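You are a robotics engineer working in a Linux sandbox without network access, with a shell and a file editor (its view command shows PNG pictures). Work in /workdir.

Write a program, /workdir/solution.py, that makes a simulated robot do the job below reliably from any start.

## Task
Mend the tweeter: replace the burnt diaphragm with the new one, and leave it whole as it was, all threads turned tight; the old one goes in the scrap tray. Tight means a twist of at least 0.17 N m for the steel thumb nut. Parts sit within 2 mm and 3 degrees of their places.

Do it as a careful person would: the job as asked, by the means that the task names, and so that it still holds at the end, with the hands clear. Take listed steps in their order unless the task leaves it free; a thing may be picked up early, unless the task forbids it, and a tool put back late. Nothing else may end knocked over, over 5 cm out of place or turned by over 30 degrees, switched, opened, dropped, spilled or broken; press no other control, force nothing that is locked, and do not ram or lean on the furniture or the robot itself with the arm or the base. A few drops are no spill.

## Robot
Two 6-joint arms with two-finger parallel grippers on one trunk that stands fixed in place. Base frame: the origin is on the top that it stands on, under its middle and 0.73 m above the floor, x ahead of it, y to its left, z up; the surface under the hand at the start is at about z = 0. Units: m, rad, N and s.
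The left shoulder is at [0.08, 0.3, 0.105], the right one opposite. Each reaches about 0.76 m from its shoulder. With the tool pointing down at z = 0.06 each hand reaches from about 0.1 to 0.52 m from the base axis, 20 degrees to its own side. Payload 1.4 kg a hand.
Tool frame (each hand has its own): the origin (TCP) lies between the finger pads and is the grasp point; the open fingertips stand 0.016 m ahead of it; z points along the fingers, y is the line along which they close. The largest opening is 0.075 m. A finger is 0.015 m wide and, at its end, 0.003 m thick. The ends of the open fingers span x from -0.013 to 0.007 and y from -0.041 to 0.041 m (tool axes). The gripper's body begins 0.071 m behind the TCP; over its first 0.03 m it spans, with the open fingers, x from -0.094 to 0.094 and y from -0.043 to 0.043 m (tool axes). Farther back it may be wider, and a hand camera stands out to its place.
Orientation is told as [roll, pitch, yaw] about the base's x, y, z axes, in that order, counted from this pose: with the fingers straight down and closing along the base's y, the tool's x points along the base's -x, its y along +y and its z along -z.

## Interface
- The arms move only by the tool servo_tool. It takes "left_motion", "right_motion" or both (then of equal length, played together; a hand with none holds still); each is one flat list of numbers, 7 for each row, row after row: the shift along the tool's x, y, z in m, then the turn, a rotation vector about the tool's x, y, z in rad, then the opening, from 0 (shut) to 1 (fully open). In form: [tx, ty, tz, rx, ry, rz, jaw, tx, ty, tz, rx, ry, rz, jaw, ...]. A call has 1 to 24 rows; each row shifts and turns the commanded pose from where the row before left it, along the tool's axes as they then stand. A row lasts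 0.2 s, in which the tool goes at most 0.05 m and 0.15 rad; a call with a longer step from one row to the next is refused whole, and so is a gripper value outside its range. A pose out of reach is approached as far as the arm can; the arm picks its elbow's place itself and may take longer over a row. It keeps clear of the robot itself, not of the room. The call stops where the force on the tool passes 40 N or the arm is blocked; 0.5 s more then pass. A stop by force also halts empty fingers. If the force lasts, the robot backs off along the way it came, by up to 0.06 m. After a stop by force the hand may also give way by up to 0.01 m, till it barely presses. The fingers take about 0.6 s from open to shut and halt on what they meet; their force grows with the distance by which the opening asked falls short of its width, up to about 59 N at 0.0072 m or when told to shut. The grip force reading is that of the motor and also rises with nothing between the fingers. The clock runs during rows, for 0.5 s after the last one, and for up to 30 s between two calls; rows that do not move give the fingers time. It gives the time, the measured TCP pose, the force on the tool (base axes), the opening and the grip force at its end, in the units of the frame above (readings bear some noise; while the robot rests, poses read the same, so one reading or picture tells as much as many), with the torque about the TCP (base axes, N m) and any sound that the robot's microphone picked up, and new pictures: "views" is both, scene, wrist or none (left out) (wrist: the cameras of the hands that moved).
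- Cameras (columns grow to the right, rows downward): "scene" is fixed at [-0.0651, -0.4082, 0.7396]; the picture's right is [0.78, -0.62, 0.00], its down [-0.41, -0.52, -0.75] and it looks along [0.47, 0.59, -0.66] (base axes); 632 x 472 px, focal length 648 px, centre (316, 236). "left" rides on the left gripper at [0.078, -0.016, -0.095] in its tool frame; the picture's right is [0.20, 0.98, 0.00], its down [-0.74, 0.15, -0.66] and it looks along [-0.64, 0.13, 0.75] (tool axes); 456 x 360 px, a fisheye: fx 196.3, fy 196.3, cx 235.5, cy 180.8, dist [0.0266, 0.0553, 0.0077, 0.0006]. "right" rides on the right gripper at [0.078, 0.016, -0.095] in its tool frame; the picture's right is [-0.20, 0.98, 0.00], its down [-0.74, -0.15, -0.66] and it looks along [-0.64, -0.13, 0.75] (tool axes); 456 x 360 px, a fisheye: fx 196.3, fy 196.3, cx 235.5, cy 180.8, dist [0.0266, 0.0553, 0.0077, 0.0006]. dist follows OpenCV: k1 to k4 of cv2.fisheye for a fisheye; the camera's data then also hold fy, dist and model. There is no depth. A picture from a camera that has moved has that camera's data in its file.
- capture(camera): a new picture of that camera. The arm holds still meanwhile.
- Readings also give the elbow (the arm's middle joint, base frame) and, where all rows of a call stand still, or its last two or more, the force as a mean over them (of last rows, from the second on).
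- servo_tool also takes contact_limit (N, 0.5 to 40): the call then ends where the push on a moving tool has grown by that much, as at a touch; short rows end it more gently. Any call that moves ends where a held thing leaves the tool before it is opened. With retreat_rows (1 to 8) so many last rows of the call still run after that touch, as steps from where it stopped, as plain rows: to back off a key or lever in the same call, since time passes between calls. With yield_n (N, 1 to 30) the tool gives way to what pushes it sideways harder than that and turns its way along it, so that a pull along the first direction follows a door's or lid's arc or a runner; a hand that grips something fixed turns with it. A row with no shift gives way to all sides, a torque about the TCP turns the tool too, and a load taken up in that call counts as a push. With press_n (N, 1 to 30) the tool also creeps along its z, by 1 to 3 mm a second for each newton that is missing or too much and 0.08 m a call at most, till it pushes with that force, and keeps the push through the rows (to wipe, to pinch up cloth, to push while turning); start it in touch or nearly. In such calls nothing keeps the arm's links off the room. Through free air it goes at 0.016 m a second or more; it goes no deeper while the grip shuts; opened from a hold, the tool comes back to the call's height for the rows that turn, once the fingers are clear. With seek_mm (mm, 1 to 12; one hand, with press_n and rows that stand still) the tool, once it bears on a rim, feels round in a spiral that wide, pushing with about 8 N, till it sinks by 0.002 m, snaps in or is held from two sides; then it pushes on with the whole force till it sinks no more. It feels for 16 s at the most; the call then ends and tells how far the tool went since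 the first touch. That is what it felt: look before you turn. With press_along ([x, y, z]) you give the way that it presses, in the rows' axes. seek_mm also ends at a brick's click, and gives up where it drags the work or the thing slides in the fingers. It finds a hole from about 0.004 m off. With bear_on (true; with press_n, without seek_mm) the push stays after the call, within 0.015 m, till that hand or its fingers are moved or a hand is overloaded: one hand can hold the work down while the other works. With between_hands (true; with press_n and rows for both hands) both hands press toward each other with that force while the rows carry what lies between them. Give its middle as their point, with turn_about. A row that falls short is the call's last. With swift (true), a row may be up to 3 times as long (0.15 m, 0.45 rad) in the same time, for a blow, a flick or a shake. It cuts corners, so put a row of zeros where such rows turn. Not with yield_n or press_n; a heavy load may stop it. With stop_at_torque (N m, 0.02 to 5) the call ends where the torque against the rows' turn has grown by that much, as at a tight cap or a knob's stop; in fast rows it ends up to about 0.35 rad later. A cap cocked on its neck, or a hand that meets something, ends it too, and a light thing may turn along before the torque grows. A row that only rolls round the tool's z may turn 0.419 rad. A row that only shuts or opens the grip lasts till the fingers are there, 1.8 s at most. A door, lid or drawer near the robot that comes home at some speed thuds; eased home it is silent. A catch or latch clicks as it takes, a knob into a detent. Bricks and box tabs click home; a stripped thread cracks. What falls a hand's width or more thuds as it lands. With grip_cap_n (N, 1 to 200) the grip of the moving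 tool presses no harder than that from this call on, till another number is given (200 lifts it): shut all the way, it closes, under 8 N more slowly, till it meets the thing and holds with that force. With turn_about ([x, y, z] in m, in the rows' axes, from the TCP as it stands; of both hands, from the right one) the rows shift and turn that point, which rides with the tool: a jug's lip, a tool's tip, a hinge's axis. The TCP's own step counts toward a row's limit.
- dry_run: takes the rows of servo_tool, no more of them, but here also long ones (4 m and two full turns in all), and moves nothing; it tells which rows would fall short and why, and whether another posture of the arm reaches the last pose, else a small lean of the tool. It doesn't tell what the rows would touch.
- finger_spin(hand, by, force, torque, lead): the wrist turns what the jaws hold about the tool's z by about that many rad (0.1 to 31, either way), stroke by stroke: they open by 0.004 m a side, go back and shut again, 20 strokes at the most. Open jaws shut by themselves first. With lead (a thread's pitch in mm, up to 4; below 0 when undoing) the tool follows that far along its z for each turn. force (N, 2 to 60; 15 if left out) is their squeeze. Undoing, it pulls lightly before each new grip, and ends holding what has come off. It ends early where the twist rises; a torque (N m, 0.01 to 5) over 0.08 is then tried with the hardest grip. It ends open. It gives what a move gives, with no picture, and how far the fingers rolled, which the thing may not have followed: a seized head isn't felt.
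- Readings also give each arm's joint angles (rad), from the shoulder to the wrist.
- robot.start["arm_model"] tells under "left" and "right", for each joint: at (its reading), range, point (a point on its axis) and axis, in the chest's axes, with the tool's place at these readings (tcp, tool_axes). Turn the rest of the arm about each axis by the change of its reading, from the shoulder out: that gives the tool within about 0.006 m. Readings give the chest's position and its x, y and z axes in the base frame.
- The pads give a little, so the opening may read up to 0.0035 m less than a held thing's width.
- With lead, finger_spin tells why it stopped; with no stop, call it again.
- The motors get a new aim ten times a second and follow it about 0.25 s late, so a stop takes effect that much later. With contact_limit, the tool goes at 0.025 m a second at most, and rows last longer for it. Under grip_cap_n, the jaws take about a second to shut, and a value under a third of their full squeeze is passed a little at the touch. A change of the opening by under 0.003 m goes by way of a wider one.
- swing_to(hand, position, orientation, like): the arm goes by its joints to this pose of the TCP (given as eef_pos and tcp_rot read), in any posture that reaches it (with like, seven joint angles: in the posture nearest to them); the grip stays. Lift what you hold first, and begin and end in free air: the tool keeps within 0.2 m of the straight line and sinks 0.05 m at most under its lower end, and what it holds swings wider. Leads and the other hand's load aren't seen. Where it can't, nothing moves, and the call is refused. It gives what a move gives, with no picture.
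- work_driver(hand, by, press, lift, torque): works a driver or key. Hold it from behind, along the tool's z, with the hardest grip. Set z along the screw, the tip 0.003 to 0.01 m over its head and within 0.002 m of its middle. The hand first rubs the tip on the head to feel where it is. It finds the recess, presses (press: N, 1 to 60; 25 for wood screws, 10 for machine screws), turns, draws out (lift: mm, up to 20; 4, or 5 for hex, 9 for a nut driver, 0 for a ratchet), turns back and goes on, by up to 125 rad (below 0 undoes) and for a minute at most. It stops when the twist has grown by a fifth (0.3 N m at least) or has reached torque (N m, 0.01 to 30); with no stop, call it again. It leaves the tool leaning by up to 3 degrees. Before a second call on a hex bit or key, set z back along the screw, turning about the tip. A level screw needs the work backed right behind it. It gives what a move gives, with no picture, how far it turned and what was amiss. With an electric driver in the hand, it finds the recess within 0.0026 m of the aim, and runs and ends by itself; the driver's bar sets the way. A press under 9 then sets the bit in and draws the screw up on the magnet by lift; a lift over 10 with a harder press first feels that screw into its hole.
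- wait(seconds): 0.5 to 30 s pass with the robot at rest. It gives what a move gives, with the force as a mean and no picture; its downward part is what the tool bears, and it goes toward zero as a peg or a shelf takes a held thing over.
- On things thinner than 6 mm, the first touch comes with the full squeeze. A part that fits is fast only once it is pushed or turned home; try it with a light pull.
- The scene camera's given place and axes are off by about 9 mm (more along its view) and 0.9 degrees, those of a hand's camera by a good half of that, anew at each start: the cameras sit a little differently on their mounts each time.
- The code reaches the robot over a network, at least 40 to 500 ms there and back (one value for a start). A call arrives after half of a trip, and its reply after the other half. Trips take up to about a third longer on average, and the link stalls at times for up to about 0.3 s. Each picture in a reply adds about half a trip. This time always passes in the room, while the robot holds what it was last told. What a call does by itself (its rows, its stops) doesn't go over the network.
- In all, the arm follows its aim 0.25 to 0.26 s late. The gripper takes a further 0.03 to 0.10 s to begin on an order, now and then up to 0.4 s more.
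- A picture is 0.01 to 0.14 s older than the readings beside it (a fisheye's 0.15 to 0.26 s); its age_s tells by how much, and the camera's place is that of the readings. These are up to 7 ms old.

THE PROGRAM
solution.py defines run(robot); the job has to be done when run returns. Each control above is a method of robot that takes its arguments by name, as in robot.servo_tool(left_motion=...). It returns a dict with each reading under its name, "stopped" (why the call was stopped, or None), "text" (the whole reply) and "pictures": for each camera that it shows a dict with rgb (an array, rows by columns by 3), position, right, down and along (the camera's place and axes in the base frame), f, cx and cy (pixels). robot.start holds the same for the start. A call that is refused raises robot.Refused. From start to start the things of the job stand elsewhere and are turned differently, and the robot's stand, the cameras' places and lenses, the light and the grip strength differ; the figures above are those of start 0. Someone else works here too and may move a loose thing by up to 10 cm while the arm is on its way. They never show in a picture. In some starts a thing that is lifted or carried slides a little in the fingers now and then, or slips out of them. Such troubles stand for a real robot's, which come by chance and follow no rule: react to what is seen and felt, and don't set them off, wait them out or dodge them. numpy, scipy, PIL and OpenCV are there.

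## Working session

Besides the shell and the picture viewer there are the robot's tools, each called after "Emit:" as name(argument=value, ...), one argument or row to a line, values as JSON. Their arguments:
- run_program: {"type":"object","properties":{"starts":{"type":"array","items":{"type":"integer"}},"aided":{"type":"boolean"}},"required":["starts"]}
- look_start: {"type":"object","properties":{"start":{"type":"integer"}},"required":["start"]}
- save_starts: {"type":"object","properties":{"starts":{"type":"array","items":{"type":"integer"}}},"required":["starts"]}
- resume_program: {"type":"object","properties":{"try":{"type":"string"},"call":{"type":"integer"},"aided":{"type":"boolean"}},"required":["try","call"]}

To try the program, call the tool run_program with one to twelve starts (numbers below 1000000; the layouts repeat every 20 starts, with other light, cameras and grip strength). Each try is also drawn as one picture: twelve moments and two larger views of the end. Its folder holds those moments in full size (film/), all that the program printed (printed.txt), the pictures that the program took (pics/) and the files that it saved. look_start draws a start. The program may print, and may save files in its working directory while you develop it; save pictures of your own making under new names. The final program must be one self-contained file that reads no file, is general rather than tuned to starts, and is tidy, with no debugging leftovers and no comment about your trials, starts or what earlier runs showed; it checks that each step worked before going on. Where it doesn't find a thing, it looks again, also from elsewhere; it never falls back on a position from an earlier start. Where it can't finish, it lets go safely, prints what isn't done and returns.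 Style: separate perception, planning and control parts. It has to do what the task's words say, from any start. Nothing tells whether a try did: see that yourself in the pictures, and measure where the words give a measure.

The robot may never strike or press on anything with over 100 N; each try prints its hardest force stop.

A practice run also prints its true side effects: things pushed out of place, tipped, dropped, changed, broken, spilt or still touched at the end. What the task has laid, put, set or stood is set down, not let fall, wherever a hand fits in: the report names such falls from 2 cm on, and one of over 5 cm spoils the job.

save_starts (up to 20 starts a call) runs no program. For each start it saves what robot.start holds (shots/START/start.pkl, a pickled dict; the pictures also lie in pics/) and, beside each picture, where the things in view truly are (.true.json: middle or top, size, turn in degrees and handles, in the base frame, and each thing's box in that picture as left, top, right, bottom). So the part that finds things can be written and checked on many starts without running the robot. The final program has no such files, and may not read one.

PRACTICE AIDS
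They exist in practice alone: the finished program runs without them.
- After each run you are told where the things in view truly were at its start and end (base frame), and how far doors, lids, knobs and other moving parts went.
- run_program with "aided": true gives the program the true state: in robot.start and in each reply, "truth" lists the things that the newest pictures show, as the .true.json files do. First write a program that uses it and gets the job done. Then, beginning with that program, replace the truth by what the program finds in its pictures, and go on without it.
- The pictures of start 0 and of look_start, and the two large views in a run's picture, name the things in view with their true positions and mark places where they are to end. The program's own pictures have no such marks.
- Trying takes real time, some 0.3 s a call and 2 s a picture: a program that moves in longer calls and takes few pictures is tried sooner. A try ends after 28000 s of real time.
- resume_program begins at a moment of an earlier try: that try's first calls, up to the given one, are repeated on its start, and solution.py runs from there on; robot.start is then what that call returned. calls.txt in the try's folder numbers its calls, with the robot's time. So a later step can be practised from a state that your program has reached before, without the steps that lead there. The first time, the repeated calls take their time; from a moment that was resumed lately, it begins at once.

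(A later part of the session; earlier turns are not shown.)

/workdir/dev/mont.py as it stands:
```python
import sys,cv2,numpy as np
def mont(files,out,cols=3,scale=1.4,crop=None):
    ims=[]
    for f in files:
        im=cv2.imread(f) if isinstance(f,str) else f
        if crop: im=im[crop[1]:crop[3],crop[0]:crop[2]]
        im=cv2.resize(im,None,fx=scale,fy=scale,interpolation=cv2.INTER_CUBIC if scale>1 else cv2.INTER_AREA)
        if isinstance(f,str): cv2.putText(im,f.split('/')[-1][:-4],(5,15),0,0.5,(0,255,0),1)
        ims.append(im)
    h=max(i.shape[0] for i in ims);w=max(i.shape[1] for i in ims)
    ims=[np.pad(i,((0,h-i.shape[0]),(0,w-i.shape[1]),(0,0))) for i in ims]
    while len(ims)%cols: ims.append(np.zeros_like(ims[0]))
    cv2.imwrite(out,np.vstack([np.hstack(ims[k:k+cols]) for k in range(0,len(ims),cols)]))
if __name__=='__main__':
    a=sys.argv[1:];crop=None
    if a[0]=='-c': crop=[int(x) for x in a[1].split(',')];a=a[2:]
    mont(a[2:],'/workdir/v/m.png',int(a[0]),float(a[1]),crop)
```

```bash
cd /workdir && cat src/f_*.py
```

```text
# ---------------------------------------------------------------------------------------------
# The job
# ---------------------------------------------------------------------------------------------

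LIGHT_SQUEEZE = 0.0035
FIRM_SQUEEZE = 0.007
TIGHT_STOP = 0.38
TRIES = 6
SEARCH_PATTERN = [np.zeros(3)] * 2 + [0.0013 * heading(turned * np.pi / 3) for turned in (0, 3, 1, 4, 2, 5)]


class Job:
    def __init__(self, robot):
        calibration = Calibration(robot.start)
        self.arm, self.scene = Arm(robot, calibration), Scene(calibration)
        self.planner = Planner(self.scene)
        self.tray = None

    # Looking

    def look(self, **options):
        view = self.arm.picture()
        self.scene.observe(view, self.arm.joints, **options)
        self.arm.refresh()
        return view

    def travel(self, goal, opening=None):
        arm = self.arm
        sag = UP * max(arm.aim[2, 3] - arm.pose[2, 3], 0)
        route = self.planner.route(arm.pose, goal, arm.load)
        arm.move(*[shifted(pose, sag) for pose in route], opening=opening)

    def survey(self):
        """Finds the board and the tweeter, and learns the arm's errors. Gives the old parts."""
        arm, scene = self.arm, self.scene
        arm.stow_other_arm()
        for lookout in self.planner.overviews():
            arm.move(shifted(arm.aim, UP * max(0.15 - arm.aim[2, 3], 0)), lookout)
            view = arm.picture()
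            if ((scene.board is not None or scene.find_board(view, arm.joints))
                    and scene.find_tweeter(view, arm.joints)):
                break
        else:
            raise Trouble("the tweeter is not in sight")
        arm.refresh()
        stack = [scene.add(kind, scene.seat(kind), scene.magnet) for kind in (COVER, CAP, BURNT)]
        nuts = [scene.add(NUT, scene.seat(NUT, stud), scene.magnet) for stud in range(3)]
        for station in self.planner.survey():
            self.travel(station)
            view = self.look(windows=(14, 8, 4, 2.5, 2), tips=True)
            if apart(view.eye, scene.magnet.foot) < 0.14:
                scene.find_studs(view)
        if len(scene.stud_turns) < 3:
            raise Trouble("the thumb nuts are not in sight")
        return stack, nuts

    def seek(self, kind, near, ignoring=None):
        """Looks for a thing on the board, from here and then from one lookout after another."""
        for lookout in [None] + self.planner.lookouts(near):
            if lookout is not None:
                self.travel(lookout)
            pose = self.scene.search(self.look(), kind, ignoring)
            if pose is not None:
                return pose
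        raise Trouble(f"the {kind.name} is not in sight")

    def spot(self, thing, reach=0.008):
        """Corrects the place of a loose thing from a new picture."""
        view = self.look()
        if thing.carrier is not self.scene.magnet:
            pose = self.scene.locate(view, thing, reach)
            if pose is None:
                thing.lost = True
                raise Trouble(f"the {thing.kind.name} is not where it was")
            thing.put(pose)

    def sits(self, thing, seat):
        """Whether a new picture shows the thing in its seat."""
        thing.put(seat, self.scene.magnet)
        pose = self.scene.locate(self.look(), thing)
        return pose is not None and apart(pose[:3, 3], thing.foot) < 0.0018

    # Taking and setting down

    def reach_for(self, thing, hand=None):
        """Brings the open fingers round a thing, watching that it stays where it is."""
        arm, kind = self.arm, thing.kind
        grip = inverse(thing.pose) @ (self.planner.grip(thing) if hand is None else hand)
        above = kind.height - kind.grip[0] + 0.005
        self.travel(shifted(thing.pose @ grip, UP * (above + 0.015)), loose_opening(kind))
        self.spot(thing, 0.015)
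        arm.approach(shifted(thing.pose @ grip, UP * (above + 0.005)))
        self.spot(thing)
        arm.descend(thing.pose @ grip, (above, 0.005, 0.0))
        self.spot(thing)
        arm.settle(thing.pose @ grip, 0.0012)

    def take(self, thing):
        """Grips a thing, learns how it lies in the hand, and lifts it clear."""
        arm, kind = self.arm, thing.kind
        if arm.load is thing:
            return
        self.reach_for(thing)
        arm.set_fingers(kind.width - (FIRM_SQUEEZE if kind is COVER else LIGHT_SQUEEZE))
        if not arm.holds(kind):
            raise Trouble("the fingers did not meet it")
        self.spot(thing, 0.005)
        on_studs = kind is COVER and thing.carrier is self.scene.magnet
        thing.put(thing.pose, arm)
        arm.load, start = thing, arm.pose
        for height in (0.006, 0.014, 0.028) if on_studs else (0.014,):
            arm.approach(shifted(start, UP * height), pace=0.006)

    def check_grip(self, thing):
        """Looks how the held thing lies in the fingers. Tells whether it is as it was taken."""
        pose = self.scene.in_hand(self.look(), thing, self.arm.pose)
        if pose is None:
            return False
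        change = gap(pose, thing.pose)
        steady = norm(change[:3]) < 0.002 and norm(change[3:5]) < 0.05
        if thing.kind is COVER or not steady:
            thing.put(pose, self.arm)
        return steady

    def let_go(self, carrier=None):
        """Opens the fingers and rises from the thing."""
        arm, thing = self.arm, self.arm.load
        arm.load = None
        thing.put(upright(*thing.foot, yaw_of(thing.pose)), carrier)
        arm.set_fingers(loose_opening(thing.kind))
        arm.approach(shifted(arm.pose, UP * (thing.kind.height - thing.kind.grip[0] + 0.012)))

    def press(self, hand, depth, pace=0.005):
        """Lowers the command till it lies `depth` below the given pose of the tool."""
        aim = nudged(self.arm.aim, gap(hand, self.arm.pose))
        aim[2, 3] = hand[2, 3] - depth
        self.arm.move(aim, pace=pace)

    def set_down(self, thing):
        """Stands the held thing on a free place of the board."""
        arm = self.arm
        place = self.planner.landing(thing, self.planner.parking(thing))
        self.travel(shifted(place, UP * 0.015) @ inverse(thing.local))
        self.check_grip(thing)
        self.press(place @ inverse(thing.local), 0.002)
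        self.let_go()
        thing.put(upright(*thing.foot[:2], BOARD_TOP, yaw_of(thing.pose)))
        self.spot(thing)

    def insert(self, thing, seat, lead):
        """Brings the held thing down into a seat that guides it over the last `lead` of the way."""
        arm, magnet = self.arm, self.scene.magnet
        clear = BOARD_TOP + STUD_TOP + 0.01 - seat[2, 3]
        seat = inverse(magnet.pose) @ seat

        def hand(offset=0.0):
            return shifted(magnet.pose @ seat, offset) @ inverse(thing.local)

        def lacking():
            return arm.pose[2, 3] - hand()[2, 3]

        self.travel(hand(UP * (clear + 0.006)))
        if not self.check_grip(thing):
            raise Trouble("it has slid in the fingers")
        if clear > lead + 0.02:
            arm.descend(hand(), (clear - 0.002, lead + 0.018))
        for offset in SEARCH_PATTERN:
            arm.approach(hand(offset + UP * (lead + 0.012)))
            if not self.check_grip(thing):
                raise Trouble("it has slid in the fingers")
            arm.descend(hand(offset), lead + np.array([0.008, 0.005, 0.002, -0.004]))
            if lacking() > lead - 0.0025:
                arm.move(shifted(arm.aim, -UP * 0.003))
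            if lacking() < lead - 0.0025:
                break
        else:
            raise Trouble("it does not find its seat")
        for _ in range(5):
            if lacking() > 0.008:
                arm.descend(hand(), (0.007,))
            arm.move(shifted(arm.aim, -UP * (lacking() + 0.001)), pace=0.004)
            for _ in range(2):
                if lacking() < 0.0013:
                    return
                self.wiggle()
            if lacking() < 0.0013:
                return
            arm.approach(hand(UP * 0.011))
            self.check_grip(thing)
        raise Trouble("it does not go down into its seat")

    def wiggle(self):
        """Works the held thing round and to and fro, a little beyond the joints' friction."""
        middle = self.arm.aim
        outward = heading(self.planner.linkage.bearing(middle[:3, 3]))
        self.arm.move(*[nudged(middle, np.r_[0.004 * np.sin(phase) * outward
                                             + 0.0025 * np.cos(phase) * np.cross(UP, outward),
                                             0.02 * np.sin(2 * phase) * UP])
                        for phase in np.arange(12) * np.pi / 6], middle)

    # Turning the nuts

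    def stroke(self, nut, start, end, squeeze, press=0.0, **options):
        """Takes a new grip at one heading and turns the nut to another. Tells why it stopped."""
        arm, loose, shut = self.arm, loose_opening(NUT), NUT.width - squeeze

        def arc(first, last, pace, rise, opening):
            shares = np.linspace(0, 1, int(np.ceil(abs(last - first) / pace)) + 1)[1:]
            return [(shifted(grip_pose(NUT, nut.pose, first + (last - first) * share, NUT.leans[0]),
                             UP * rise(share)), opening) for share in shares]

        yaw = self.planner.yaw(arm.aim)
        steps = [(None, loose)] if arm.asked < loose else []
        if arm.asked < NUT.width:
            steps.insert(0, (grip_pose(NUT, nut.pose, yaw, NUT.leans[0]), arm.asked))
        steps += arc(yaw, start, 0.42, lambda share: 0, loose) + [(None, loose), (None, shut)]
        travel = THREAD_PITCH * (end - start) / (2 * np.pi)
        if options:
            arm.play(steps, swift=True)
            stopped = arm.play(arc(start, end, 0.1, lambda share: travel * share - press, shut),
                               **options)
        else:
            stopped = arm.play(steps + arc(start, end, 0.42, lambda share: travel * share - press,
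                                           shut), swift=True)
        if not arm.holds(NUT):
            raise Trouble("the fingers did not meet it")
        lowest = self.scene.seat(NUT)[2, 3]
        height = np.clip(nut.foot[2] + travel, lowest, lowest + THREAD_LENGTH)
        nut.put(upright(*nut.foot[:2], height), self.scene.magnet)
        return stopped

    def comes_off(self, nut):
        """Pulls lightly on the gripped nut. Tells whether it follows."""
        arm, start, aim = self.arm, self.arm.pose, self.arm.aim
        arm.move(shifted(aim, UP * 0.016), pace=0.005)
        if arm.pose[2, 3] - start[2, 3] < 0.0075:
            return False
        nut.put(arm.pose @ inverse(start) @ nut.pose, arm)
        arm.load = nut
        return True

    def reach_for_nut(self, nut):
        bearing = self.planner.linkage.bearing(nut.foot)
        self.reach_for(nut, grip_pose(NUT, nut.pose, bearing, NUT.leans[0]))

    def unscrew(self, nut):
        self.reach_for_nut(nut)
        low, high = self.planner.stroke_range(nut)
        top = self.scene.seat(NUT)[2, 3] + THREAD_LENGTH
        for _ in range(24):
            self.stroke(nut, low, high, LIGHT_SQUEEZE)
            if nut.foot[2] > top - 0.3 * THREAD_PITCH and self.comes_off(nut):
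                return
        raise Trouble("it does not come off its stud")

    def tighten(self, nut):
        """Runs a nut down its stud, and turns it on till two firm strokes in a row are stopped."""
        low, high = self.planner.stroke_range(nut)
        middle, seated = (low + high) / 2, self.scene.seat(NUT)[2, 3]
        while nut.foot[2] > seated + 0.3 * THREAD_PITCH:
            self.stroke(nut, high, low, LIGHT_SQUEEZE, press=0.003)
        stops = 0
        for _ in range(20):
            stopped = self.stroke(nut, middle + 1.15, middle - 1.15, FIRM_SQUEEZE, press=0.002,
                                  stop_at_torque=TIGHT_STOP)
            resisted = "torque" in stopped if stopped else self.arm.torque > 0.3
            stops = stops + 1 if resisted else 0
            if stops == 2:
                return
        raise Trouble("it does not get tight")

    # The steps of the repair. Each goes on from wherever its thing is.

    def take_out(self, thing):
        if thing.kind is NUT and thing.carrier is self.scene.magnet:
            self.unscrew(thing)
        elif thing.carrier is self.scene.magnet:
            self.take(thing)
        if self.arm.load is thing:
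            self.set_down(thing)

    def scrap(self, thing):
        arm, tray = self.arm, self.tray
        self.take(thing)
        self.travel(shifted(self.planner.into_tray(thing, tray), UP * 0.04))
        self.spot(tray, 0.015)
        hand = self.planner.into_tray(thing, tray)
        arm.approach(shifted(hand, UP * 0.035))
        self.press(hand, 0.001, pace=0.007)
        self.let_go()
        thing.put(upright(*thing.foot[:2], BOARD_TOP + TRAY_WALL))
        self.look()

    def put_in(self, thing):
        kind, scene = thing.kind, self.scene
        self.take(thing)
        seat = self.planner.landing(thing, scene.seat(kind), alike=kind is COVER)
        self.insert(thing, seat, {NEW: POLE_HEIGHT, CAP: 0.006, COVER: 0.016}[kind])
        self.let_go(scene.magnet)
        if not self.sits(thing, upright(*scene.seat(kind)[:3, 3], yaw_of(seat))):
            raise Trouble("it does not sit in its place")

    def screw_on(self, nut, stud):
        arm, scene = self.arm, self.scene
        if nut.carrier is not scene.magnet:
            self.take(nut)
            start = shifted(scene.seat(NUT, stud), UP * THREAD_LENGTH)
            self.insert(nut, self.planner.landing(nut, start), 0.0075)
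            arm.load = None
            nut.put(shifted(scene.seat(NUT, stud), UP * THREAD_LENGTH), scene.magnet)
        else:
            self.reach_for_nut(nut)
        self.tighten(nut)
        arm.load = nut
        self.let_go(scene.magnet)
        if not self.sits(nut, scene.seat(NUT, stud)):
            raise Trouble("it is not down on the cover")

    def recover(self, thing, trouble):
        """Frees the hand after a mishap: what it still holds is set down, all else is sought anew."""
        arm = self.arm
        print(f"{thing.kind.name}: {trouble}")
        if arm.load and arm.holds(thing.kind):
            return
        if arm.load:
            thing.put(upright(*thing.foot[:2], BOARD_TOP))
        arm.load, thing.lost = None, True
        arm.set_fingers(max(arm.asked, loose_opening(thing.kind)))

    def attempt(self, step, thing, *arguments):
        """Does a step, and does it again where it did not work out."""
        for _ in range(TRIES):
            try:
                if self.arm.load:
                    self.set_down(self.arm.load)
                for lost in [other for other in self.scene.things if other.lost]:
                    lost.put(self.seek(lost.kind, lost.foot, lost))
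                    lost.lost = False
                return step(thing, *arguments)
            except Trouble as trouble:
                self.recover(thing, trouble)
        raise Trouble(f"the {thing.kind.name} could not be handled")

    def steps(self):
        scene = self.scene
        (cover, cap, burnt), nuts = self.survey()
        new = scene.add(NEW, self.seek(NEW, scene.magnet.foot))
        self.tray = scene.add(TRAY, self.seek(TRAY, scene.magnet.foot))
        return ([(self.take_out, thing) for thing in nuts + [cover, cap]] + [(self.scrap, burnt)]
                + [(self.put_in, thing) for thing in (new, cap, cover)]
                + [(self.screw_on, nut, stud) for stud, nut in enumerate(nuts)])

    def run(self):
        for step in self.steps():
            self.attempt(*step)
        self.travel(self.planner.overviews()[0], MAX_OPENING)


def run(robot):
    Job(robot).run()
```

```bash
cd /workdir && cat dev/wrap.py dev/fake.py dev/fakex.py dev/off.py dev/build.py dev/exp013.py dev/nuttest.py dev/viewset.py dev/pics.py dev/crop.py
```

```text
"""Development only: runs the built program with logging, and compares its beliefs with the truth."""
import sys,os,time,traceback,types,pickle
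import numpy as np
from rec import Rec
NAMES={'thumb nut':'steel thumb nut','damper cap':'yellow damper cap','magnet':'horn tweeter magnet'}
def f(a,k=1000,n=1): return ' '.join(f'{x*k:.{n}f}' for x in np.ravel(a))
def go(robot,source=None,resume=None,hook=None):
    P=types.ModuleType('prog');sys.modules['prog']=P;src=source or open('/workdir/dev/prog.py').read();open('prog_used.py','w').write(src);exec(compile(src,'prog_used.py','exec'),P.__dict__)
    r=Rec(robot,resume);S=open('sum.txt','w',buffering=1);J=[None];clock=[0]
    def say(*a): print(*a,file=S);r.say('   >',*a)
    def W():
        s=J[0].scene;m=r.truth['horn tweeter magnet'][0]
        return P.upright(*s.magnet.foot[:2],0,P.yaw_of(s.board))@P.inverse(P.upright(*m['centre'][:2],0))
    def err(t,pose=None):
        T=r.truth.get(NAMES.get(t.kind.name,t.kind.name))
        if not T or 'horn tweeter magnet' not in r.truth: return ''
        pose=t.pose if pose is None else pose;w=W();c=P.carry(P.inverse(w),P.carry(pose,P.UP*t.kind.height/2));x=min(T,key=lambda x:np.linalg.norm(x['centre']-c))
        o=f"e[{f(c-x['centre'])}] z{x['foot_top_z'][0]*1000:.0f}"+(f" TILT{x['tilt']}" if x['tilt']>1 else '')
        if t.kind is P.COVER: o+=' dy%.1f'%np.degrees(P.wrap(P.yaw_of(P.inverse(w)@pose)-np.radians(x['yaw']+90),2*np.pi/3))
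        if t.kind is P.NUT and abs(x['foot_top_z'][0]-0.078)<0.006: o+=' yaw%.0f'%x['yaw']
        return o
    def after(cls,name,fn):
        old=getattr(cls,name)
        def new(self,*a,**k):
            res=old(self,*a,**k);fn(self,res,*a,**k);return res
        setattr(cls,name,new)
    def before(cls,name,fn):
        old=getattr(cls,name)
        def new(self,*a,**k):
            fn(self,*a,**k);return old(self,*a,**k)
        setattr(cls,name,new)
    after(P.Job,'__init__',lambda s,res,*a:J.__setitem__(0,s))
    def noted(s,res,reply): clock[0]=reply['clock']
    after(P.Arm,'note',noted)
    def played(s,res,*a,**k):
        z=s.pose[:3,2];r.say('     at',f(s.pose[:3,3]),'yaw %.2f'%P.hand_yaw(s.pose),'lag',f(P.gap(s.aim,s.pose)[:3]),err(s.load) if s.load else '')
        if res and 'torque' not in res: say(f'#{r.n} STOP',res[:150])
    after(P.Arm,'play',played)
    def looked(s,v,**k):
        r.say(f'     look #{r.n} b{v.board_support[0]}/{v.board_support[1]} t{v.tweeter_support[0]}/{v.tweeter_support[1]} tips{v.tips_seen}')
        if v.tweeter_support[1]>20 and v.tweeter_support[0]<0.6*v.tweeter_support[1] or v.board_support[1]>20 and v.board_support[0]<0.6*v.board_support[1]: say(f'#{r.n} WEAK b{v.board_support[0]}/{v.board_support[1]} t{v.tweeter_support[0]}/{v.tweeter_support[1]}')
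    after(P.Job,'look',looked)
    def sup(v): return '%d/%d+%d/%d'%getattr(v,'fit_support',(0,0,0,0))
    after(P.Scene,'locate',lambda s,res,v,t,*a,**k:say(f'#{r.n} loc',t.kind.name.split()[-1][:5],sup(v),'NONE '+err(t) if res is None else f"d[{f((res-t.pose)[:2,3])}] "+err(t,res)))
    after(P.Scene,'in_hand',lambda s,res,v,t,*a,**k:say(f'#{r.n} held',sup(v),'NONE '+err(t) if res is None else f"d[{f(P.gap(res,t.pose)[:3])}|{f(P.gap(res,t.pose)[3:],57.3)}] "+err(t,res)))
    def surveyed(s,res):
        c=s.scene.calibration;say('survey board',f(s.scene.board[:2,3]),f(P.yaw_of(s.scene.board),57.3),'studs',f(np.array(s.scene.stud_turns)-P.yaw_of(s.scene.board),57.3),'magnet',f(P.carry(P.inverse(s.scene.board),s.scene.magnet.foot)[:2]),'mount',f(c.state[c.MOUNT]))
    after(P.Job,'survey',surveyed)
    for name in ('take_out','scrap','put_in','screw_on'):
        before(P.Job,name,lambda s,t,*a,name=name:say(f'== #{r.n} t{clock[0]:.0f} {name} {t.kind.name} at',f(t.foot,1000,0)))
    after(P.Job,'take',lambda s,res,t:say(f'#{r.n} taken o{s.arm.opening} g{s.arm.grip_force} yaw%.2f'%P.hand_yaw(s.arm.pose),err(t)))
    after(P.Job,'press',lambda s,res,*a,**k:say(f'#{r.n} press',f(P.gap(s.arm.pose,a[0])[:3]),err(s.arm.load) if s.arm.load else ''))
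    after(P.Job,'insert',lambda s,res,t,*a,**k:say(f'#{r.n} inserted',err(t)))
    after(P.Job,'unscrew',lambda s,res,t:say(f'#{r.n} off g{s.arm.grip_force}',err(t)))
    def stroked(s,res,nut,*a,**k):
        (say if 'stop_at_torque' in k else r.say)(f'#{r.n} stroke g{s.arm.grip_force:.0f} T{s.arm.torque}',(res or '')[:18],err(nut))
    after(P.Job,'stroke',stroked)
    if hasattr(P.Job,'recover'): before(P.Job,'recover',lambda s,t,*a:say(f'!! #{r.n} RECOVER',*a,err(t)))
    def dump(s,*a):
        sc=s.scene;c=sc.calibration
        pickle.dump(dict(n=r.n,state=c.state,cov=c.covariance,board=sc.board,magnet=sc.magnet.pose,turns=sc.stud_turns,command=s.arm.command,asked=s.arm.asked,
            things=[(t.kind.name,t.local,None if t.carrier is None else 'magnet' if t.carrier is sc.magnet else 'arm',getattr(t,'lost',False)) for t in sc.things]),open(f'state{r.n}.pkl','wb'))
    before(P.Job,'attempt',dump);P.dump=dump
    if hasattr(P.Job,'wiggle'): after(P.Job,'wiggle',lambda s,res:say(f'#{r.n} wiggle',f(s.arm.load.foot[2]),err(s.arm.load)))
    if hasattr(P.Arm,'descend'): after(P.Arm,'descend',lambda s,res,T,h:say(f'#{r.n} descend',f(s.pose[:3,3]-T[:3,3]),err(s.load)) if s.load else None)
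    if hook: hook(P,r,say,err)
    t0=time.process_time()
    try: P.run(r)
    except Exception: say('CRASH',' | '.join(l.strip() for l in traceback.format_exc().split('\n') if 'prog_used' in l or 'solution' in l or l[:1] not in ' T')[-500:],repr(sys.exc_info()[1]))
    say(f'END #{r.n} t{clock[0]:.0f} cpu{time.process_time()-t0:.0f}')

def restore(P,r,job,run,n):
    """Gives a fresh job the beliefs that an earlier try had after call n."""
    from rec import load
    D=pickle.load(open(f'/workdir/runs/{run}/state{n}.pkl','rb'));L=load(run)[:n+1];sc=job.scene;c=sc.calibration;a=job.arm
    for nm,kw,rep in L[1:]: pickle.dump((nm,kw,rep),r.f);r.note(rep)
    r.n=n;r.old=[];c.state,c.covariance=D['state'],D['cov'];sc.board=D['board'];sc.magnet=P.Thing(P.MAGNET,D['magnet']);sc.stud_turns=D['turns']
    a.note([x[2] for x in L if 'left_opening' in x[2]][-1]);a.command,a.asked=D['command'],D['asked']
    K={k.name:k for k in (P.COVER,P.CAP,P.BURNT,P.NUT,P.NEW,P.TRAY)}
    for name,local,carrier,lost in D['things']:
        t=sc.add(K[name],local);t.carrier={None:None,'magnet':sc.magnet,'arm':a}[carrier];t.lost=lost
        if carrier=='arm': a.load=t
        if t.kind is P.TRAY: job.tray=t
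"""Offline smoke test of planning and control: an ideal arm, and perception that always agrees."""
import sys,time;sys.path.insert(0,'/workdir/dev')
import prog as P,numpy as np
from rec import load
from scipy.spatial.transform import Rotation
S=load('009_start10')[0][2]
class R:
    start=S;Refused=ValueError;n=0;t=0
    def __init__(s):
        s.T=P.frame(S['left_eef_pos'],Rotation.from_euler('xyz',S['left_tcp_rot']).as_matrix()@P.TOOL_DOWN);s.L=P.Linkage(S,'left');s.q=s.L.home
    def capture(s,camera): s.n+=1;return S
    def servo_tool(s,left_motion=None,right_motion=None,**k):
        s.n+=1
        if right_motion: return S
        for row in np.reshape(left_motion,(-1,7)):
            assert P.norm(row[:3])<0.05 and P.norm(row[3:6])<(0.45 if k.get('swift') else 0.15) and 0<=row[6]<=1
            s.T=s.T@P.frame(row[:3],P.turn(row[3:6]));s.q,m=s.L.solve(s.T,s.q);s.t+=0.2
            if m>1e-4 or np.minimum(s.q-s.L.limits[:,0],s.L.limits[:,1]-s.q).min()<0.02: print('   limit',s.n,s.T[:3,3].round(3),round(m,4),s.q.round(2))
        q=np.zeros(7);q[s.L.used]=s.q;s.t+=0.7
        return {'left_eef_pos':s.T[:3,3].copy(),'left_tcp_rot':Rotation.from_matrix(s.T[:3,:3]@P.TOOL_DOWN).as_euler('xyz'),'left_joint angles':q,'left_opening':row[6]*0.075+0.003,'left_grip_force':20,'left_ft_torque':[0,0,0.4],'stopped':None,'text':''}
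r=R();D=[float(x) for x in sys.argv[1:]] or [0.337,0.199,0.387,-0.145,1.57]
def fb(s,v,j): s.board=P.upright(0.357,0.065,0.011);return True
def ft(s,v,j): s.magnet=P.Thing(P.MAGNET,P.upright(0.367,0.065,0.011));s.stud_turns=[0]*3;return True
P.Scene.find_board=fb;P.Scene.find_tweeter=ft;P.Scene.observe=lambda *a,**k:None;P.Scene.find_studs=lambda *a:None
P.Scene.locate=lambda s,v,t,*a:t.pose;P.Scene.in_hand=lambda s,v,t,*a:t.pose
P.Scene.search=lambda s,v,k,i:P.upright(*D[:2],0.011) if k is P.NEW else P.upright(*D[2:4],0.011,D[4])
ob=P.Planner.best
def best(s,hands,costs,o,ig):
    t=time.time();h=ob(s,hands,costs,o,ig);pts=s.obstacles(ig);hi=pts[pts[:,2]>P.carry(h,P.FINGERTIP*(1,0,1))[2]-0.001]
    print(ig.kind.name,h[:3,3].round(3),'yaw %.2f lean %.2f clear %.1f room %.2f %.2fs'%(P.hand_yaw(h),np.arccos(-h[2,2]),1000*min(x.distance(P.carry(P.inverse(h),hi)).min() for x in P.fingers(o)+[P.PALM,P.CAMERA]),s.room(h),time.time()-t));return h
P.Planner.best=best
t=time.time();P.run(r);print(r.n,r.t,time.time()-t)
import sys,os;sys.path.insert(0,'/workdir/dev');sys.path.insert(0,'/workdir')
src=open('/workdir/dev/fake.py').read().split('ob=P.Planner.best')[0];st=sys.argv[1];sys.argv=sys.argv[:1];exec(src)
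import solution
os.makedirs('/tmp/x_start'+st,exist_ok=True);os.chdir('/tmp/x_start'+st)
P.View.tweeter_support=P.View.board_support=(0,0);P.dump=lambda *a:None
r.truth={k:[dict(centre=[0.3,0.1,0.02],tilt=0,yaw=0)] for k in ('steel thumb nut','new diaphragm','yellow damper cap','rear cover','burnt diaphragm')}
solution.hook(P,r,print,lambda *a:'');P.run(r);print(r.n,r.t)
"""offline access to a saved state: P,job=state('012_start10',199)"""
import sys,types,pickle;sys.path.insert(0,'/workdir/dev')
import numpy as np,build,wrap
from rec import load
np.set_printoptions(precision=3,suppress=True,linewidth=170)
P=types.ModuleType('prog');sys.modules['prog']=P;exec(compile(build.source(),'prog','exec'),P.__dict__)
class Null:
    def write(s,*a): pass
class R:
    f=Null()
    def note(s,r): pass
def state(run,n):
    L=load(run);r=R();r.start=L[0][2];job=P.Job(r);wrap.restore(P,r,job,run,n);return job,L
import glob
def source(): return ''.join(open(f).read() for f in sorted(glob.glob('/workdir/src/*.py')))
if __name__=='__main__': open('/workdir/dev/prog.py','w').write(source())
import sys; sys.path.insert(0,'/workdir/dev'); import wrap, os
import numpy as np
from wrap import f
def hook(P,r,say,err):
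    UP=P.UP;shifted=P.shifted;inverse=P.inverse
    st=int(os.getcwd().split('start')[-1])
    def run(robot):
        job=P.Job(robot);steps=job.steps();arm=job.arm;sc=job.scene;k=st%3;nut=steps[k][1];job.attempt(*steps[k]);new=[t for t in sc.things if t.kind is P.NEW][0]
        lead=0.0072
        for trial in range(6):
          try:
            method='ABC'[(trial+st//3)%3]
            job.take(nut)
            if trial>=3: arm.set_fingers(P.NUT.width-P.FIRM_SQUEEZE)
            seat=inverse(sc.magnet.pose)@job.planner.landing(nut,shifted(sc.seat(P.NUT,k),UP*P.THREAD_LENGTH))
            hand=lambda o=0.0: shifted(sc.magnet.pose@seat,o)@inverse(nut.local)
            lack=lambda: arm.pose[2,3]-hand()[2,3]
            job.travel(hand(UP*(lead+0.016)));job.check_grip(nut)
            arm.approach(hand(UP*(lead+0.012)));job.check_grip(nut)
            def peck():
                arm.descend(hand(),lead+np.array([0.008,0.005,0.002,-0.004]))
                if lack()>lead-0.0025: arm.move(shifted(arm.aim,-UP*0.002))
                return lack()<lead-0.0025
            def contact():
                v=job.look();g=P.Thing(P.NUT,shifted(nut.pose,UP*((P.BOARD_TOP+P.STUD_TOP if lack()>lead-0.0025 else nut.foot[2])-nut.foot[2])),arm)
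                pose,s=P.fit(v,g,np.r_[0.004,0.004,0.0001,0.002,0.002,0.002],[],(5,2.5,2),P.find_marks(v,g,0.006))
                say(f'@{r.n} picture belief',f((nut.pose-sc.magnet.pose@seat)[:3,3]),'seen',f((pose-sc.magnet.pose@seat)[:3,3]),s,'tool',f(arm.pose[:3,3]),'yaw %.2f'%P.hand_yaw(arm.pose),'t%d/%d'%v.tweeter_support,'b%d/%d'%v.board_support);return pose
            ok=peck();say(f'@{r.n} trial',trial,method,'first',ok,f(lack()));pose=contact();n=0
            if not ok and method=='A':
                s=arm.play([(None,arm.asked)]*3,press_n=4,seek_mm=4,press_along=(arm.read[:3,:3].T@-UP).tolist());arm.command=arm.read
                say(f'@{r.n} seek',s,f(lack()))
            if not ok and method=='B':
                mid=arm.aim
                for n in range(8):
                    arm.move(*[shifted(mid,(0.0015+0.0004*(n+j/8))*P.heading(j*np.pi/4)) for j in range(8)])
                    say(f'@{r.n} turn',n,f((nut.pose-sc.magnet.pose@seat)[:3,3]))
                    if lack()<lead-0.002: break
            if not ok and method=='C':
                for n in range(4):
                    nut.put(pose,arm);arm.approach(hand(UP*(lead+0.012)));ok=peck()
                    if ok: break
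                    pose=contact()
            ok=lack()<lead-0.002;say(f'@{r.n} RESULT',method,ok,n,f(lack()),err(nut))
            if ok:
                arm.move(shifted(arm.aim,-UP*0.003));contact()
            arm.approach(shifted(arm.pose,UP*0.008));arm.approach(hand(UP*(lead+0.012)));job.check_grip(nut)
            job.set_down(nut)
          except P.Trouble as t:
            say('@ TROUBLE',t);job.recover(nut,t)
            if arm.load: job.set_down(nut)
            else: break
        for t in (new,nut):
            try:
                if not t.lost:
                    job.take(t);p=arm.pose.copy();d=t.foot-sc.magnet.foot;d[2]=0
                    p[:2,3]=(sc.magnet.foot+d/P.norm(d)*(0.115 if st%4 or t is new else 0.03))[:2];p[2,3]+=0.103-t.foot[2];job.travel(job.planner.reachable(p))
                    arm.load=None;t.put(P.upright(*t.foot[:2],P.BOARD_TOP));arm.play([(shifted(arm.aim,UP*0.005),t.kind.width+0.004)]+[(None,t.kind.width+0.004)]*8);arm.set_fingers(0.075)
                job.look();T=min(r.truth[wrap.NAMES.get(t.kind.name,t.kind.name)],key=lambda x:x['centre'][2]+(abs(x['centre'][2]-0.089)<0.002 and x['tilt']<1 and abs(x['yaw']+90)<2));say(f'@{r.n} DROP',t.kind.name,f(t.foot,1000,0),T['centre'],T['tilt'])
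                if t is nut:
                    for l in job.planner.lookouts(np.array(T['centre']))[:5]: job.travel(l);job.look();P.dump(job)
                else: t.put(job.seek(t.kind,t.foot,t))
            except P.Trouble as e: say('@ TROUBLE',e)
    P.run=run
def run(robot): wrap.go(robot,hook=hook)
import sys,glob,time;sys.path.insert(0,'/workdir/dev')
from off import *
K={k.name:k for k in (P.COVER,P.CAP,P.BURNT,P.NUT,P.NEW,P.TRAY)}
def setup(d):
    v=P.View(d['pic'],d['opening'],d['mount']);v.pose=d['cam'];m=d['truth']['horn tweeter magnet'][0]
    W=P.upright(*d['magnet'][:2,3],0,P.yaw_of(d['board']))@P.inverse(P.upright(*m['centre'][:2],0))
    T=[P.Thing(P.MAGNET,d['magnet'])]+[P.Thing(K[n],p) for n,p,c in d['things'] if n!='thumb nut']
    nuts=[(P.carry(W,np.array(t['centre'])),t) for t in d['truth']['steel thumb nut']]
    return v,T,nuts
if __name__=='__main__':
  rng=np.random.default_rng(0);st={}
  for f in sorted(glob.glob('/workdir/v/views_*.pkl')):
    D=pickle.load(open(f,'rb'));bad=[]
    for i,d in enumerate(D):
        v,T,nuts=setup(d);held=any(c=='arm' and n=='thumb nut' for n,p,c in d['things'])
        for c,t in nuts:
            if t['foot_top_z'][0]>0.012 and not(i>len(D)-7 and abs(t['yaw']+90)>3 and '013_start32' in f): continue
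            dist=P.norm(c-v.eye)
            if dist>(0.2 if t["tilt"]<5 and c[2]<0.05 else 0.3) or held or not v.clear(v.project(c[None]))[0]: continue
            if t['tilt']<5 and t['foot_top_z'][0]<0.012 and rng.random()>0.03: continue
            O=T+[P.Thing(P.NUT,P.upright(*c2[:2],c2[2]-0.0125)) for c2,t2 in nuts if t2 is not t]
            if any(o.crossed(v.eye,c[None])[0] and P.norm(o.middle-v.eye)<dist for o in O): continue
            z=0.011 if c[2]<0.05 else 0.076
            t0=time.time();pose,share=P.match_nut(v,np.r_[c[:2]+rng.normal(0,0.003,2),z],0.012,d['board'],O)
            cls=lambda tilt:0 if tilt<45 else 1 if tilt>135 else 2
            true=cls(t['tilt']);g=[m[0] for m in v.matches];got=int(np.argmax(g));e=P.Thing(P.NUT,pose).middle-c
            st.setdefault(true,[]).append((got==true,share,P.norm(e[:2])*1000,g[true]/max(x for j,x in enumerate(g) if j!=true)))
            if got!=true or true or z>0.05: bad.append(f"{d['n']}:{true}>{got} s{share:.2f} r{st[true][-1][3]:.2f} e{P.norm(e[:2])*1000:.1f}"+(f" y{np.degrees(np.arctan2(pose[1,2],pose[0,2])):.0f}" if got==2 else '')+(f" o{d['opening']*1000:.0f}" if got!=true else ''))
    print(f[-15:-4],' | '.join(bad[:7]))
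  for k,a in st.items(): a=np.array(a);print(k,len(a),a[:,0].mean().round(2),np.percentile(a[:,1:],[5,50,95],axis=0).T.round(2).tolist())
  print(time.time()-t0)
"""Saves every look of a try with the scene's beliefs: v/views_RUN.pkl"""
import sys,os;sys.path.insert(0,'/workdir/dev')
from replay import *
import importlib.util
exp=sys.argv[1]
for run in sys.argv[2:]:
    D=[]
    def hook(P,r):
        old=P.Job.look
        def look(s,**k):
            v=old(s,**k);sc=s.scene
            D.append(dict(run=run,n=r.n,cam=v.pose,mount=v.mount,opening=v.opening,pic=r.L[r.n][2]['pictures']['left'],truth=dict(r.truth),board=sc.board,magnet=sc.magnet.pose,
                things=[(t.kind.name,t.pose,'arm' if t.carrier is s.arm else 'magnet' if t.carrier else None) for t in sc.things]));return v
        P.Job.look=look;P.dump=lambda *a:None
        if exp!='-':
            os.makedirs('/tmp/'+run,exist_ok=True);os.chdir('/tmp/'+run);ns={};exec(open(exp).read(),ns);ns['hook'](P,r,lambda *a:None,lambda *a:'')
    replay(run,hook);pickle.dump(D,open(f'/workdir/v/views_{run}.pkl','wb'))
"""pics.py run:n,n run:n ... [box=..] [cols=..]"""
import sys;sys.path.insert(0,'/workdir/dev')
import cv2,numpy as np
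from rec import load
from mont import mont
box=(0,0,456,360);cols=4;o=[];W=1500
for a in sys.argv[1:]:
    if a.startswith('box='): box=[int(x) for x in a[4:].split(',')]
    if a.startswith('cols='): cols=int(a[5:])
    if a.startswith('w='): W=int(a[2:])
for a in sys.argv[1:]:
    if '=' in a: continue
    run,ns=a.split(':');L=load(run.replace('.','_start'))
    for n in ns.split(','):
        im=list(L[int(n)][2]['pictures'].values())[0]['rgb'][box[1]:box[3],box[0]:box[2],::-1].astype(float);k=W//cols/im.shape[1]
        im=cv2.resize((255*(im/255)**0.8).astype(np.uint8),None,fx=k,fy=k,interpolation=cv2.INTER_CUBIC);cv2.putText(im,run+':'+n,(5,15),0,0.5,(0,255,0),1);o.append(im)
mont(o,'/workdir/v/m.png',cols,1.0)
"""crop.py RUN.START:n,n ... : crops round tilted nuts in the left pictures"""
import sys,cv2,numpy as np
sys.path.insert(0,'/workdir/dev')
from rec import load
import prog as P
def crops(spec,pick,half=42,zoom=3):
    run,ns=spec.split(':');a,b=run.split('.');L=load(f'{a}_start{b}');out=[]
    for n in map(int,ns.split(',')):
        r=L[n][2]
        if 'left' not in r.get('pictures',{}): continue
        pic=r['pictures']['left'];im=pic['rgb'];v=P.View(pic,0.05,np.eye(4))
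        for t in r['truth']:
            if pick(t):
                c=v.project(np.array(t['centre']))
                if not(0<c[0]<456 and 0<c[1]<360): continue
                p=cv2.resize(cv2.getRectSubPix(im,(2*half,2*half),tuple(map(float,c))),None,fx=zoom,fy=zoom,interpolation=cv2.INTER_CUBIC)[...,::-1].copy()
                p=(255*(p/255)**0.8).astype(np.uint8)
                cv2.putText(p,f'{run}:{n} t{t.get("tilt")}',(2,12),0,0.4,(0,255,0));out.append(p)
    return out
def mont(ims,cols=6):
    while len(ims)%cols: ims.append(np.zeros_like(ims[0]))
    cv2.imwrite('/workdir/v/m.png',np.vstack([np.hstack(ims[i:i+cols]) for i in range(0,len(ims),cols)]))
if __name__=='__main__':
    mont(sum([crops(s,lambda t:'nut' in t['name'] and t.get('tilt',0)>20) for s in sys.argv[1:]],[]))
```

```bash
cd /workdir && cat dev/rec.py dev/replay.py dev/moved.py; grep -l "slipped" runs/*/sum.txt; grep -B4 -A1 "slipped" runs/*/sum.txt | cut -c1-190 | head -50
```

```text
"""Development only: logs every call, and replays an earlier try's replies for resume_program."""
import pickle, numpy as np, os, time
class Rec:
    def __init__(s,robot,resume=None):
        s.r=robot;s.Refused=robot.Refused if robot else Exception;s.old=[];s.n=0;s.f=open('calls.pkl','wb');s.t=open('log.txt','w',buffering=1);s.truth={}
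        if resume:
            s.old=load(resume[0])[:resume[1]+1];s.start=s.old[0][2]
        else: s.start=robot.start
        pickle.dump(('start',{},s.start),s.f);s.note(s.start)
    def note(s,r):
        if r.get('truth'):
            T={}
            for t in r['truth']:
                if 'size' in t and 'centre' in t: T.setdefault(t['name'],[]).append(t)
            s.truth.update(T)
    def say(s,*a): print(*a,file=s.t)
    def __getattr__(s,name):
        def call(**kw):
            s.n+=1;t0=time.time()
            if s.n<len(s.old):
                nm,_,r=s.old[s.n]
                if nm!=name: raise RuntimeError(f'replay mismatch at {s.n}: {nm} vs {name}')
            else: r=getattr(s.r,name)(**kw)
            pickle.dump((name,kw,r),s.f);s.f.flush();s.note(r)
            if name!='capture':
                ex=[l for l in r['text'].split('\n') if not l.startswith(('clock','left_','right_','chest','left joints allow','right joints allow'))]
                d='right' if kw.get('hand')=='right' or 'right_motion' in kw else 'left'
                k={a:b for a,b in kw.items() if not a.endswith('motion') and a!='hand'}
                if d+'_eef_pos' in r: s.say(f"#{s.n} {name[:5]} {k or ''} t{r['clock']} w{time.time()-t0:.0f} o{r[d+'_opening']} g{r[d+'_grip_force']} F{r[d+'_ft_force']} T{r[d+'_ft_torque']}",r['stopped'] or '',' | '.join(ex))
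                else: s.say(f"#{s.n} {name} {r['text']}")
            return r
        return call
def load(run):
    out=[];f=open(f'/workdir/runs/{run}/calls.pkl','rb')
    while True:
        try: out.append(pickle.load(f))
        except EOFError: return out
"""Re-runs the program of a try on its recorded replies; hook(P,robot) may patch it."""
import sys,types,pickle;sys.path.insert(0,'/workdir/dev')
import numpy as np
from rec import load
class End(BaseException): pass
class Tape:
    Refused=RuntimeError
    def __init__(s,run): s.L=load(run);s.n=0;s.start=s.L[0][2];s.run=run;s.truth={}
    def __getattr__(s,name):
        def call(**k):
            s.n+=1
            if s.n>=len(s.L) or s.L[s.n][0]!=name: raise End
            r=s.L[s.n][2];T={}
            for t in r.get('truth') or []:
                if 'size' in t and 'centre' in t: T.setdefault(t['name'],[]).append(t)
            s.truth.update(T);return r
        return call
def replay(run,hook,main=None):
    P=types.ModuleType('prog');sys.modules['prog']=P;exec(compile(open(f'/workdir/runs/{run}/prog_used.py').read(),'prog','exec'),P.__dict__)
    P.print=lambda *a:None;r=Tape(run);hook(P,r)
    try: (main or P.run)(r)
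    except (End,P.Trouble): pass
    return P
import sys,glob;sys.path.insert(0,'/workdir/dev')
from rec import load
import numpy as np
for run in sorted(sum([glob.glob('/workdir/runs/'+a) for a in sys.argv[1:]],[])):
    L=load(run.split('/')[-1]);last={};o=[];tcp=None
    for n,(nm,k,r) in enumerate(L):
        tcp=r.get('left_eef_pos',tcp);cur={}
        for t in r.get('truth') or []:
            if 'centre' in t and 'size' in t and t['name'] in('new diaphragm','scrap tray','horn tweeter magnet','yellow damper cap','rear cover','steel thumb nut','burnt diaphragm'): cur.setdefault(t['name'],[]).append(t)
        for name,T in cur.items():
            if name in last and len(last[name])==len(T):
                for t,u in zip(T,last[name]):
                    d=np.linalg.norm(np.subtract(t['centre'],u['centre']))
                    if d>0.015 and abs(t['centre'][2]-u['centre'][2])<0.002 and np.linalg.norm(np.subtract(t['centre'],tcp))>0.05 and n-u['n']<4: o.append(f"#{n} t{r.get('clock')} {name} {u['centre'][:2]}>{t['centre'][:2]} yaw {u['yaw']}>{t['yaw']} tcp{tcp}")
            last[name]=[dict(t,n=n) for t in T]
    if o: print(run.split('/')[-1],*o[:3],sep='\n   ')
runs/012_start14/sum.txt
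runs/012_start18/sum.txt
runs/013_start24/sum.txt
runs/012_start14/sum.txt-#446 WEAK b49/55 t6/47
runs/012_start14/sum.txt-#446 loc nut 0/0+1/1 d[0.4 0.2] e[0.2 1.2 -0.6] z11
runs/012_start14/sum.txt-#447 taken o0.0236 g25.3 yaw-1.28 e[0.3 1.3 -0.0] z18
runs/012_start14/sum.txt-#448 STOP stopped in row 8 (left hand): the held thing left the tool; the commanded pose is now the measured one
runs/012_start14/sum.txt:!! #448 RECOVER it slipped from the fingers e[-11.0 -91.3 50.7] z76 yaw176
runs/012_start14/sum.txt-#450 loc nut 0/0+1/1 d[-0.2 0.8] e[-0.3 0.5 -0.6] z11 TILT180
--
runs/012_start18/sum.txt-#447 loc nut 0/0+1/1 d[-0.4 1.1] e[-0.9 0.5 -0.6] z11
runs/012_start18/sum.txt-#449 loc nut 0/0+1/1 d[-0.1 -0.1] e[-1.0 0.5 -0.6] z11
runs/012_start18/sum.txt-#450 taken o0.0242 g26.6 yaw-0.43 e[-1.3 0.3 -0.3] z21
runs/012_start18/sum.txt-#451 STOP stopped in row 9 (left hand): the held thing left the tool; the commanded pose is now the measured one
runs/012_start18/sum.txt:!! #451 RECOVER it slipped from the fingers e[-57.8 -0.7 48.1] z76 yaw-121
runs/012_start18/sum.txt-#453 loc nut 0/0+0/0 NONE e[-0.5 0.3 0.4] z5 TILT90
--
runs/013_start24/sum.txt-#193 loc nut 0/0+1/1 d[0.3 0.2] e[-0.6 1.1 -0.6] z11
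runs/013_start24/sum.txt-#195 loc nut 0/0+1/1 d[-0.8 -0.3] e[-0.4 0.9 -0.6] z11 TILT2
runs/013_start24/sum.txt-#196 taken o0.024 g33.9 yaw-1.82 e[-0.5 0.7 0.1] z18
runs/013_start24/sum.txt-#198 STOP stopped in row 7 (left hand): the held thing left the tool; the commanded pose is now the measured one
runs/013_start24/sum.txt:@ TROUBLE it slipped from the fingers
runs/013_start24/sum.txt:!! #198 RECOVER it slipped from the fingers e[-58.1 -32.8 46.4] z76 yaw-90
runs/013_start24/sum.txt-#201 WEAK b59/59 t30/59
```

```bash
cd /workdir && grep "^==" runs/012_start0/sum.txt; grep -n "look #" runs/012_start0/log.txt | awk '{print $3,$4,$5}' | sed -n 40,100p | tr '\n' ';'
```

```text
== #21 t37 take_out thumb nut at 433 53 76
== #52 t133 take_out thumb nut at 368 89 76
== #79 t220 take_out thumb nut at 369 14 76
== #109 t313 take_out rear cover at 390 52 47
== #129 t340 take_out damper cap at 390 52 59
== #146 t363 scrap burnt diaphragm at 390 52 47
== #165 t390 put_in new diaphragm at 358 185 11
== #191 t424 put_in damper cap at 265 -60 11
== #217 t457 put_in rear cover at 459 278 11
== #245 t498 screw_on thumb nut at 280 8 11
== #309 t640 screw_on thumb nut at 286 114 11
== #370 t768 screw_on thumb nut at 446 155 11
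== #392 t800 screw_on thumb nut at 278 94 11
== #413 t830 screw_on thumb nut at 279 95 11
== #432 t858 screw_on thumb nut at 279 93 11
== #453 t888 screw_on thumb nut at 280 94 11
== #475 t920 screw_on thumb nut at 278 94 11
#154 b54/56 t68/81;#157 b56/58 t65/79;#160 b57/58 t8/20;#165 b65/65 t5/10;#167 b67/72 t47/63;#169 b65/69 t50/63;#173 b51/52 t36/61;#175 b49/50 t39/65;#178 b67/73 t64/73;#182 b58/58 t53/66;#191 b60/62 t69/85;#193 b76/81 t33/64;#195 b54/56 t28/62;#199 b39/40 t20/54;#201 b53/54 t19/55;#204 b66/73 t67/74;#208 b64/66 t59/68;#217 b64/65 t70/90;#219 b61/61 t14/23;#221 b59/59 t13/17;#225 b51/51 t5/6;#228 b52/53 t4/6;#231 b76/78 t46/46;#235 b77/78 t41/42;#245 b89/89 t80/89;#247 b70/70 t36/93;#249 b61/67 t36/93;#253 b57/57 t27/73;#256 b60/60 t26/74;#259 b89/89 t84/87;#261 b85/85 t92/95;#268 b84/84 t82/85;#275 b85/85 t83/88;#282 b85/85 t81/86;#309 b82/82 t79/88;#311 b107/118 t1/29;#313 b107/115 t3/26;#317 b93/98 t2/12;#322 b96/101 t0/6;#325 b117/118 t71/78;#327 b115/115 t73/74;#334 b112/112 t71/75;#341 b113/113 t69/76;#348 b114/114 t68/72;#370 b107/107 t71/79;#372 b70/70 t53/57;#374 b59/61 t49/58;#378 b32/32 t16/54;#381 b34/34 t15/53;#384 b98/98 t87/89;#386 b96/96 t79/85;#388 b100/126 t17/24;#392 b100/125 t24/37;#394 b131/131 t46/53;#396 b99/124 t30/46;#400 b84/96 t5/13;#402 b90/102 t10/29;#405 b98/98 t86/90;#407 b96/96 t80/86;#409 b98/124 t13/32;#413 b98/123 t29/43;
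```

```bash
cd /workdir && python3 dev/pics.py 012.0:146,148,150,157,160,165,178,182 cols=4 w=1800
```

```text
(no output)
```

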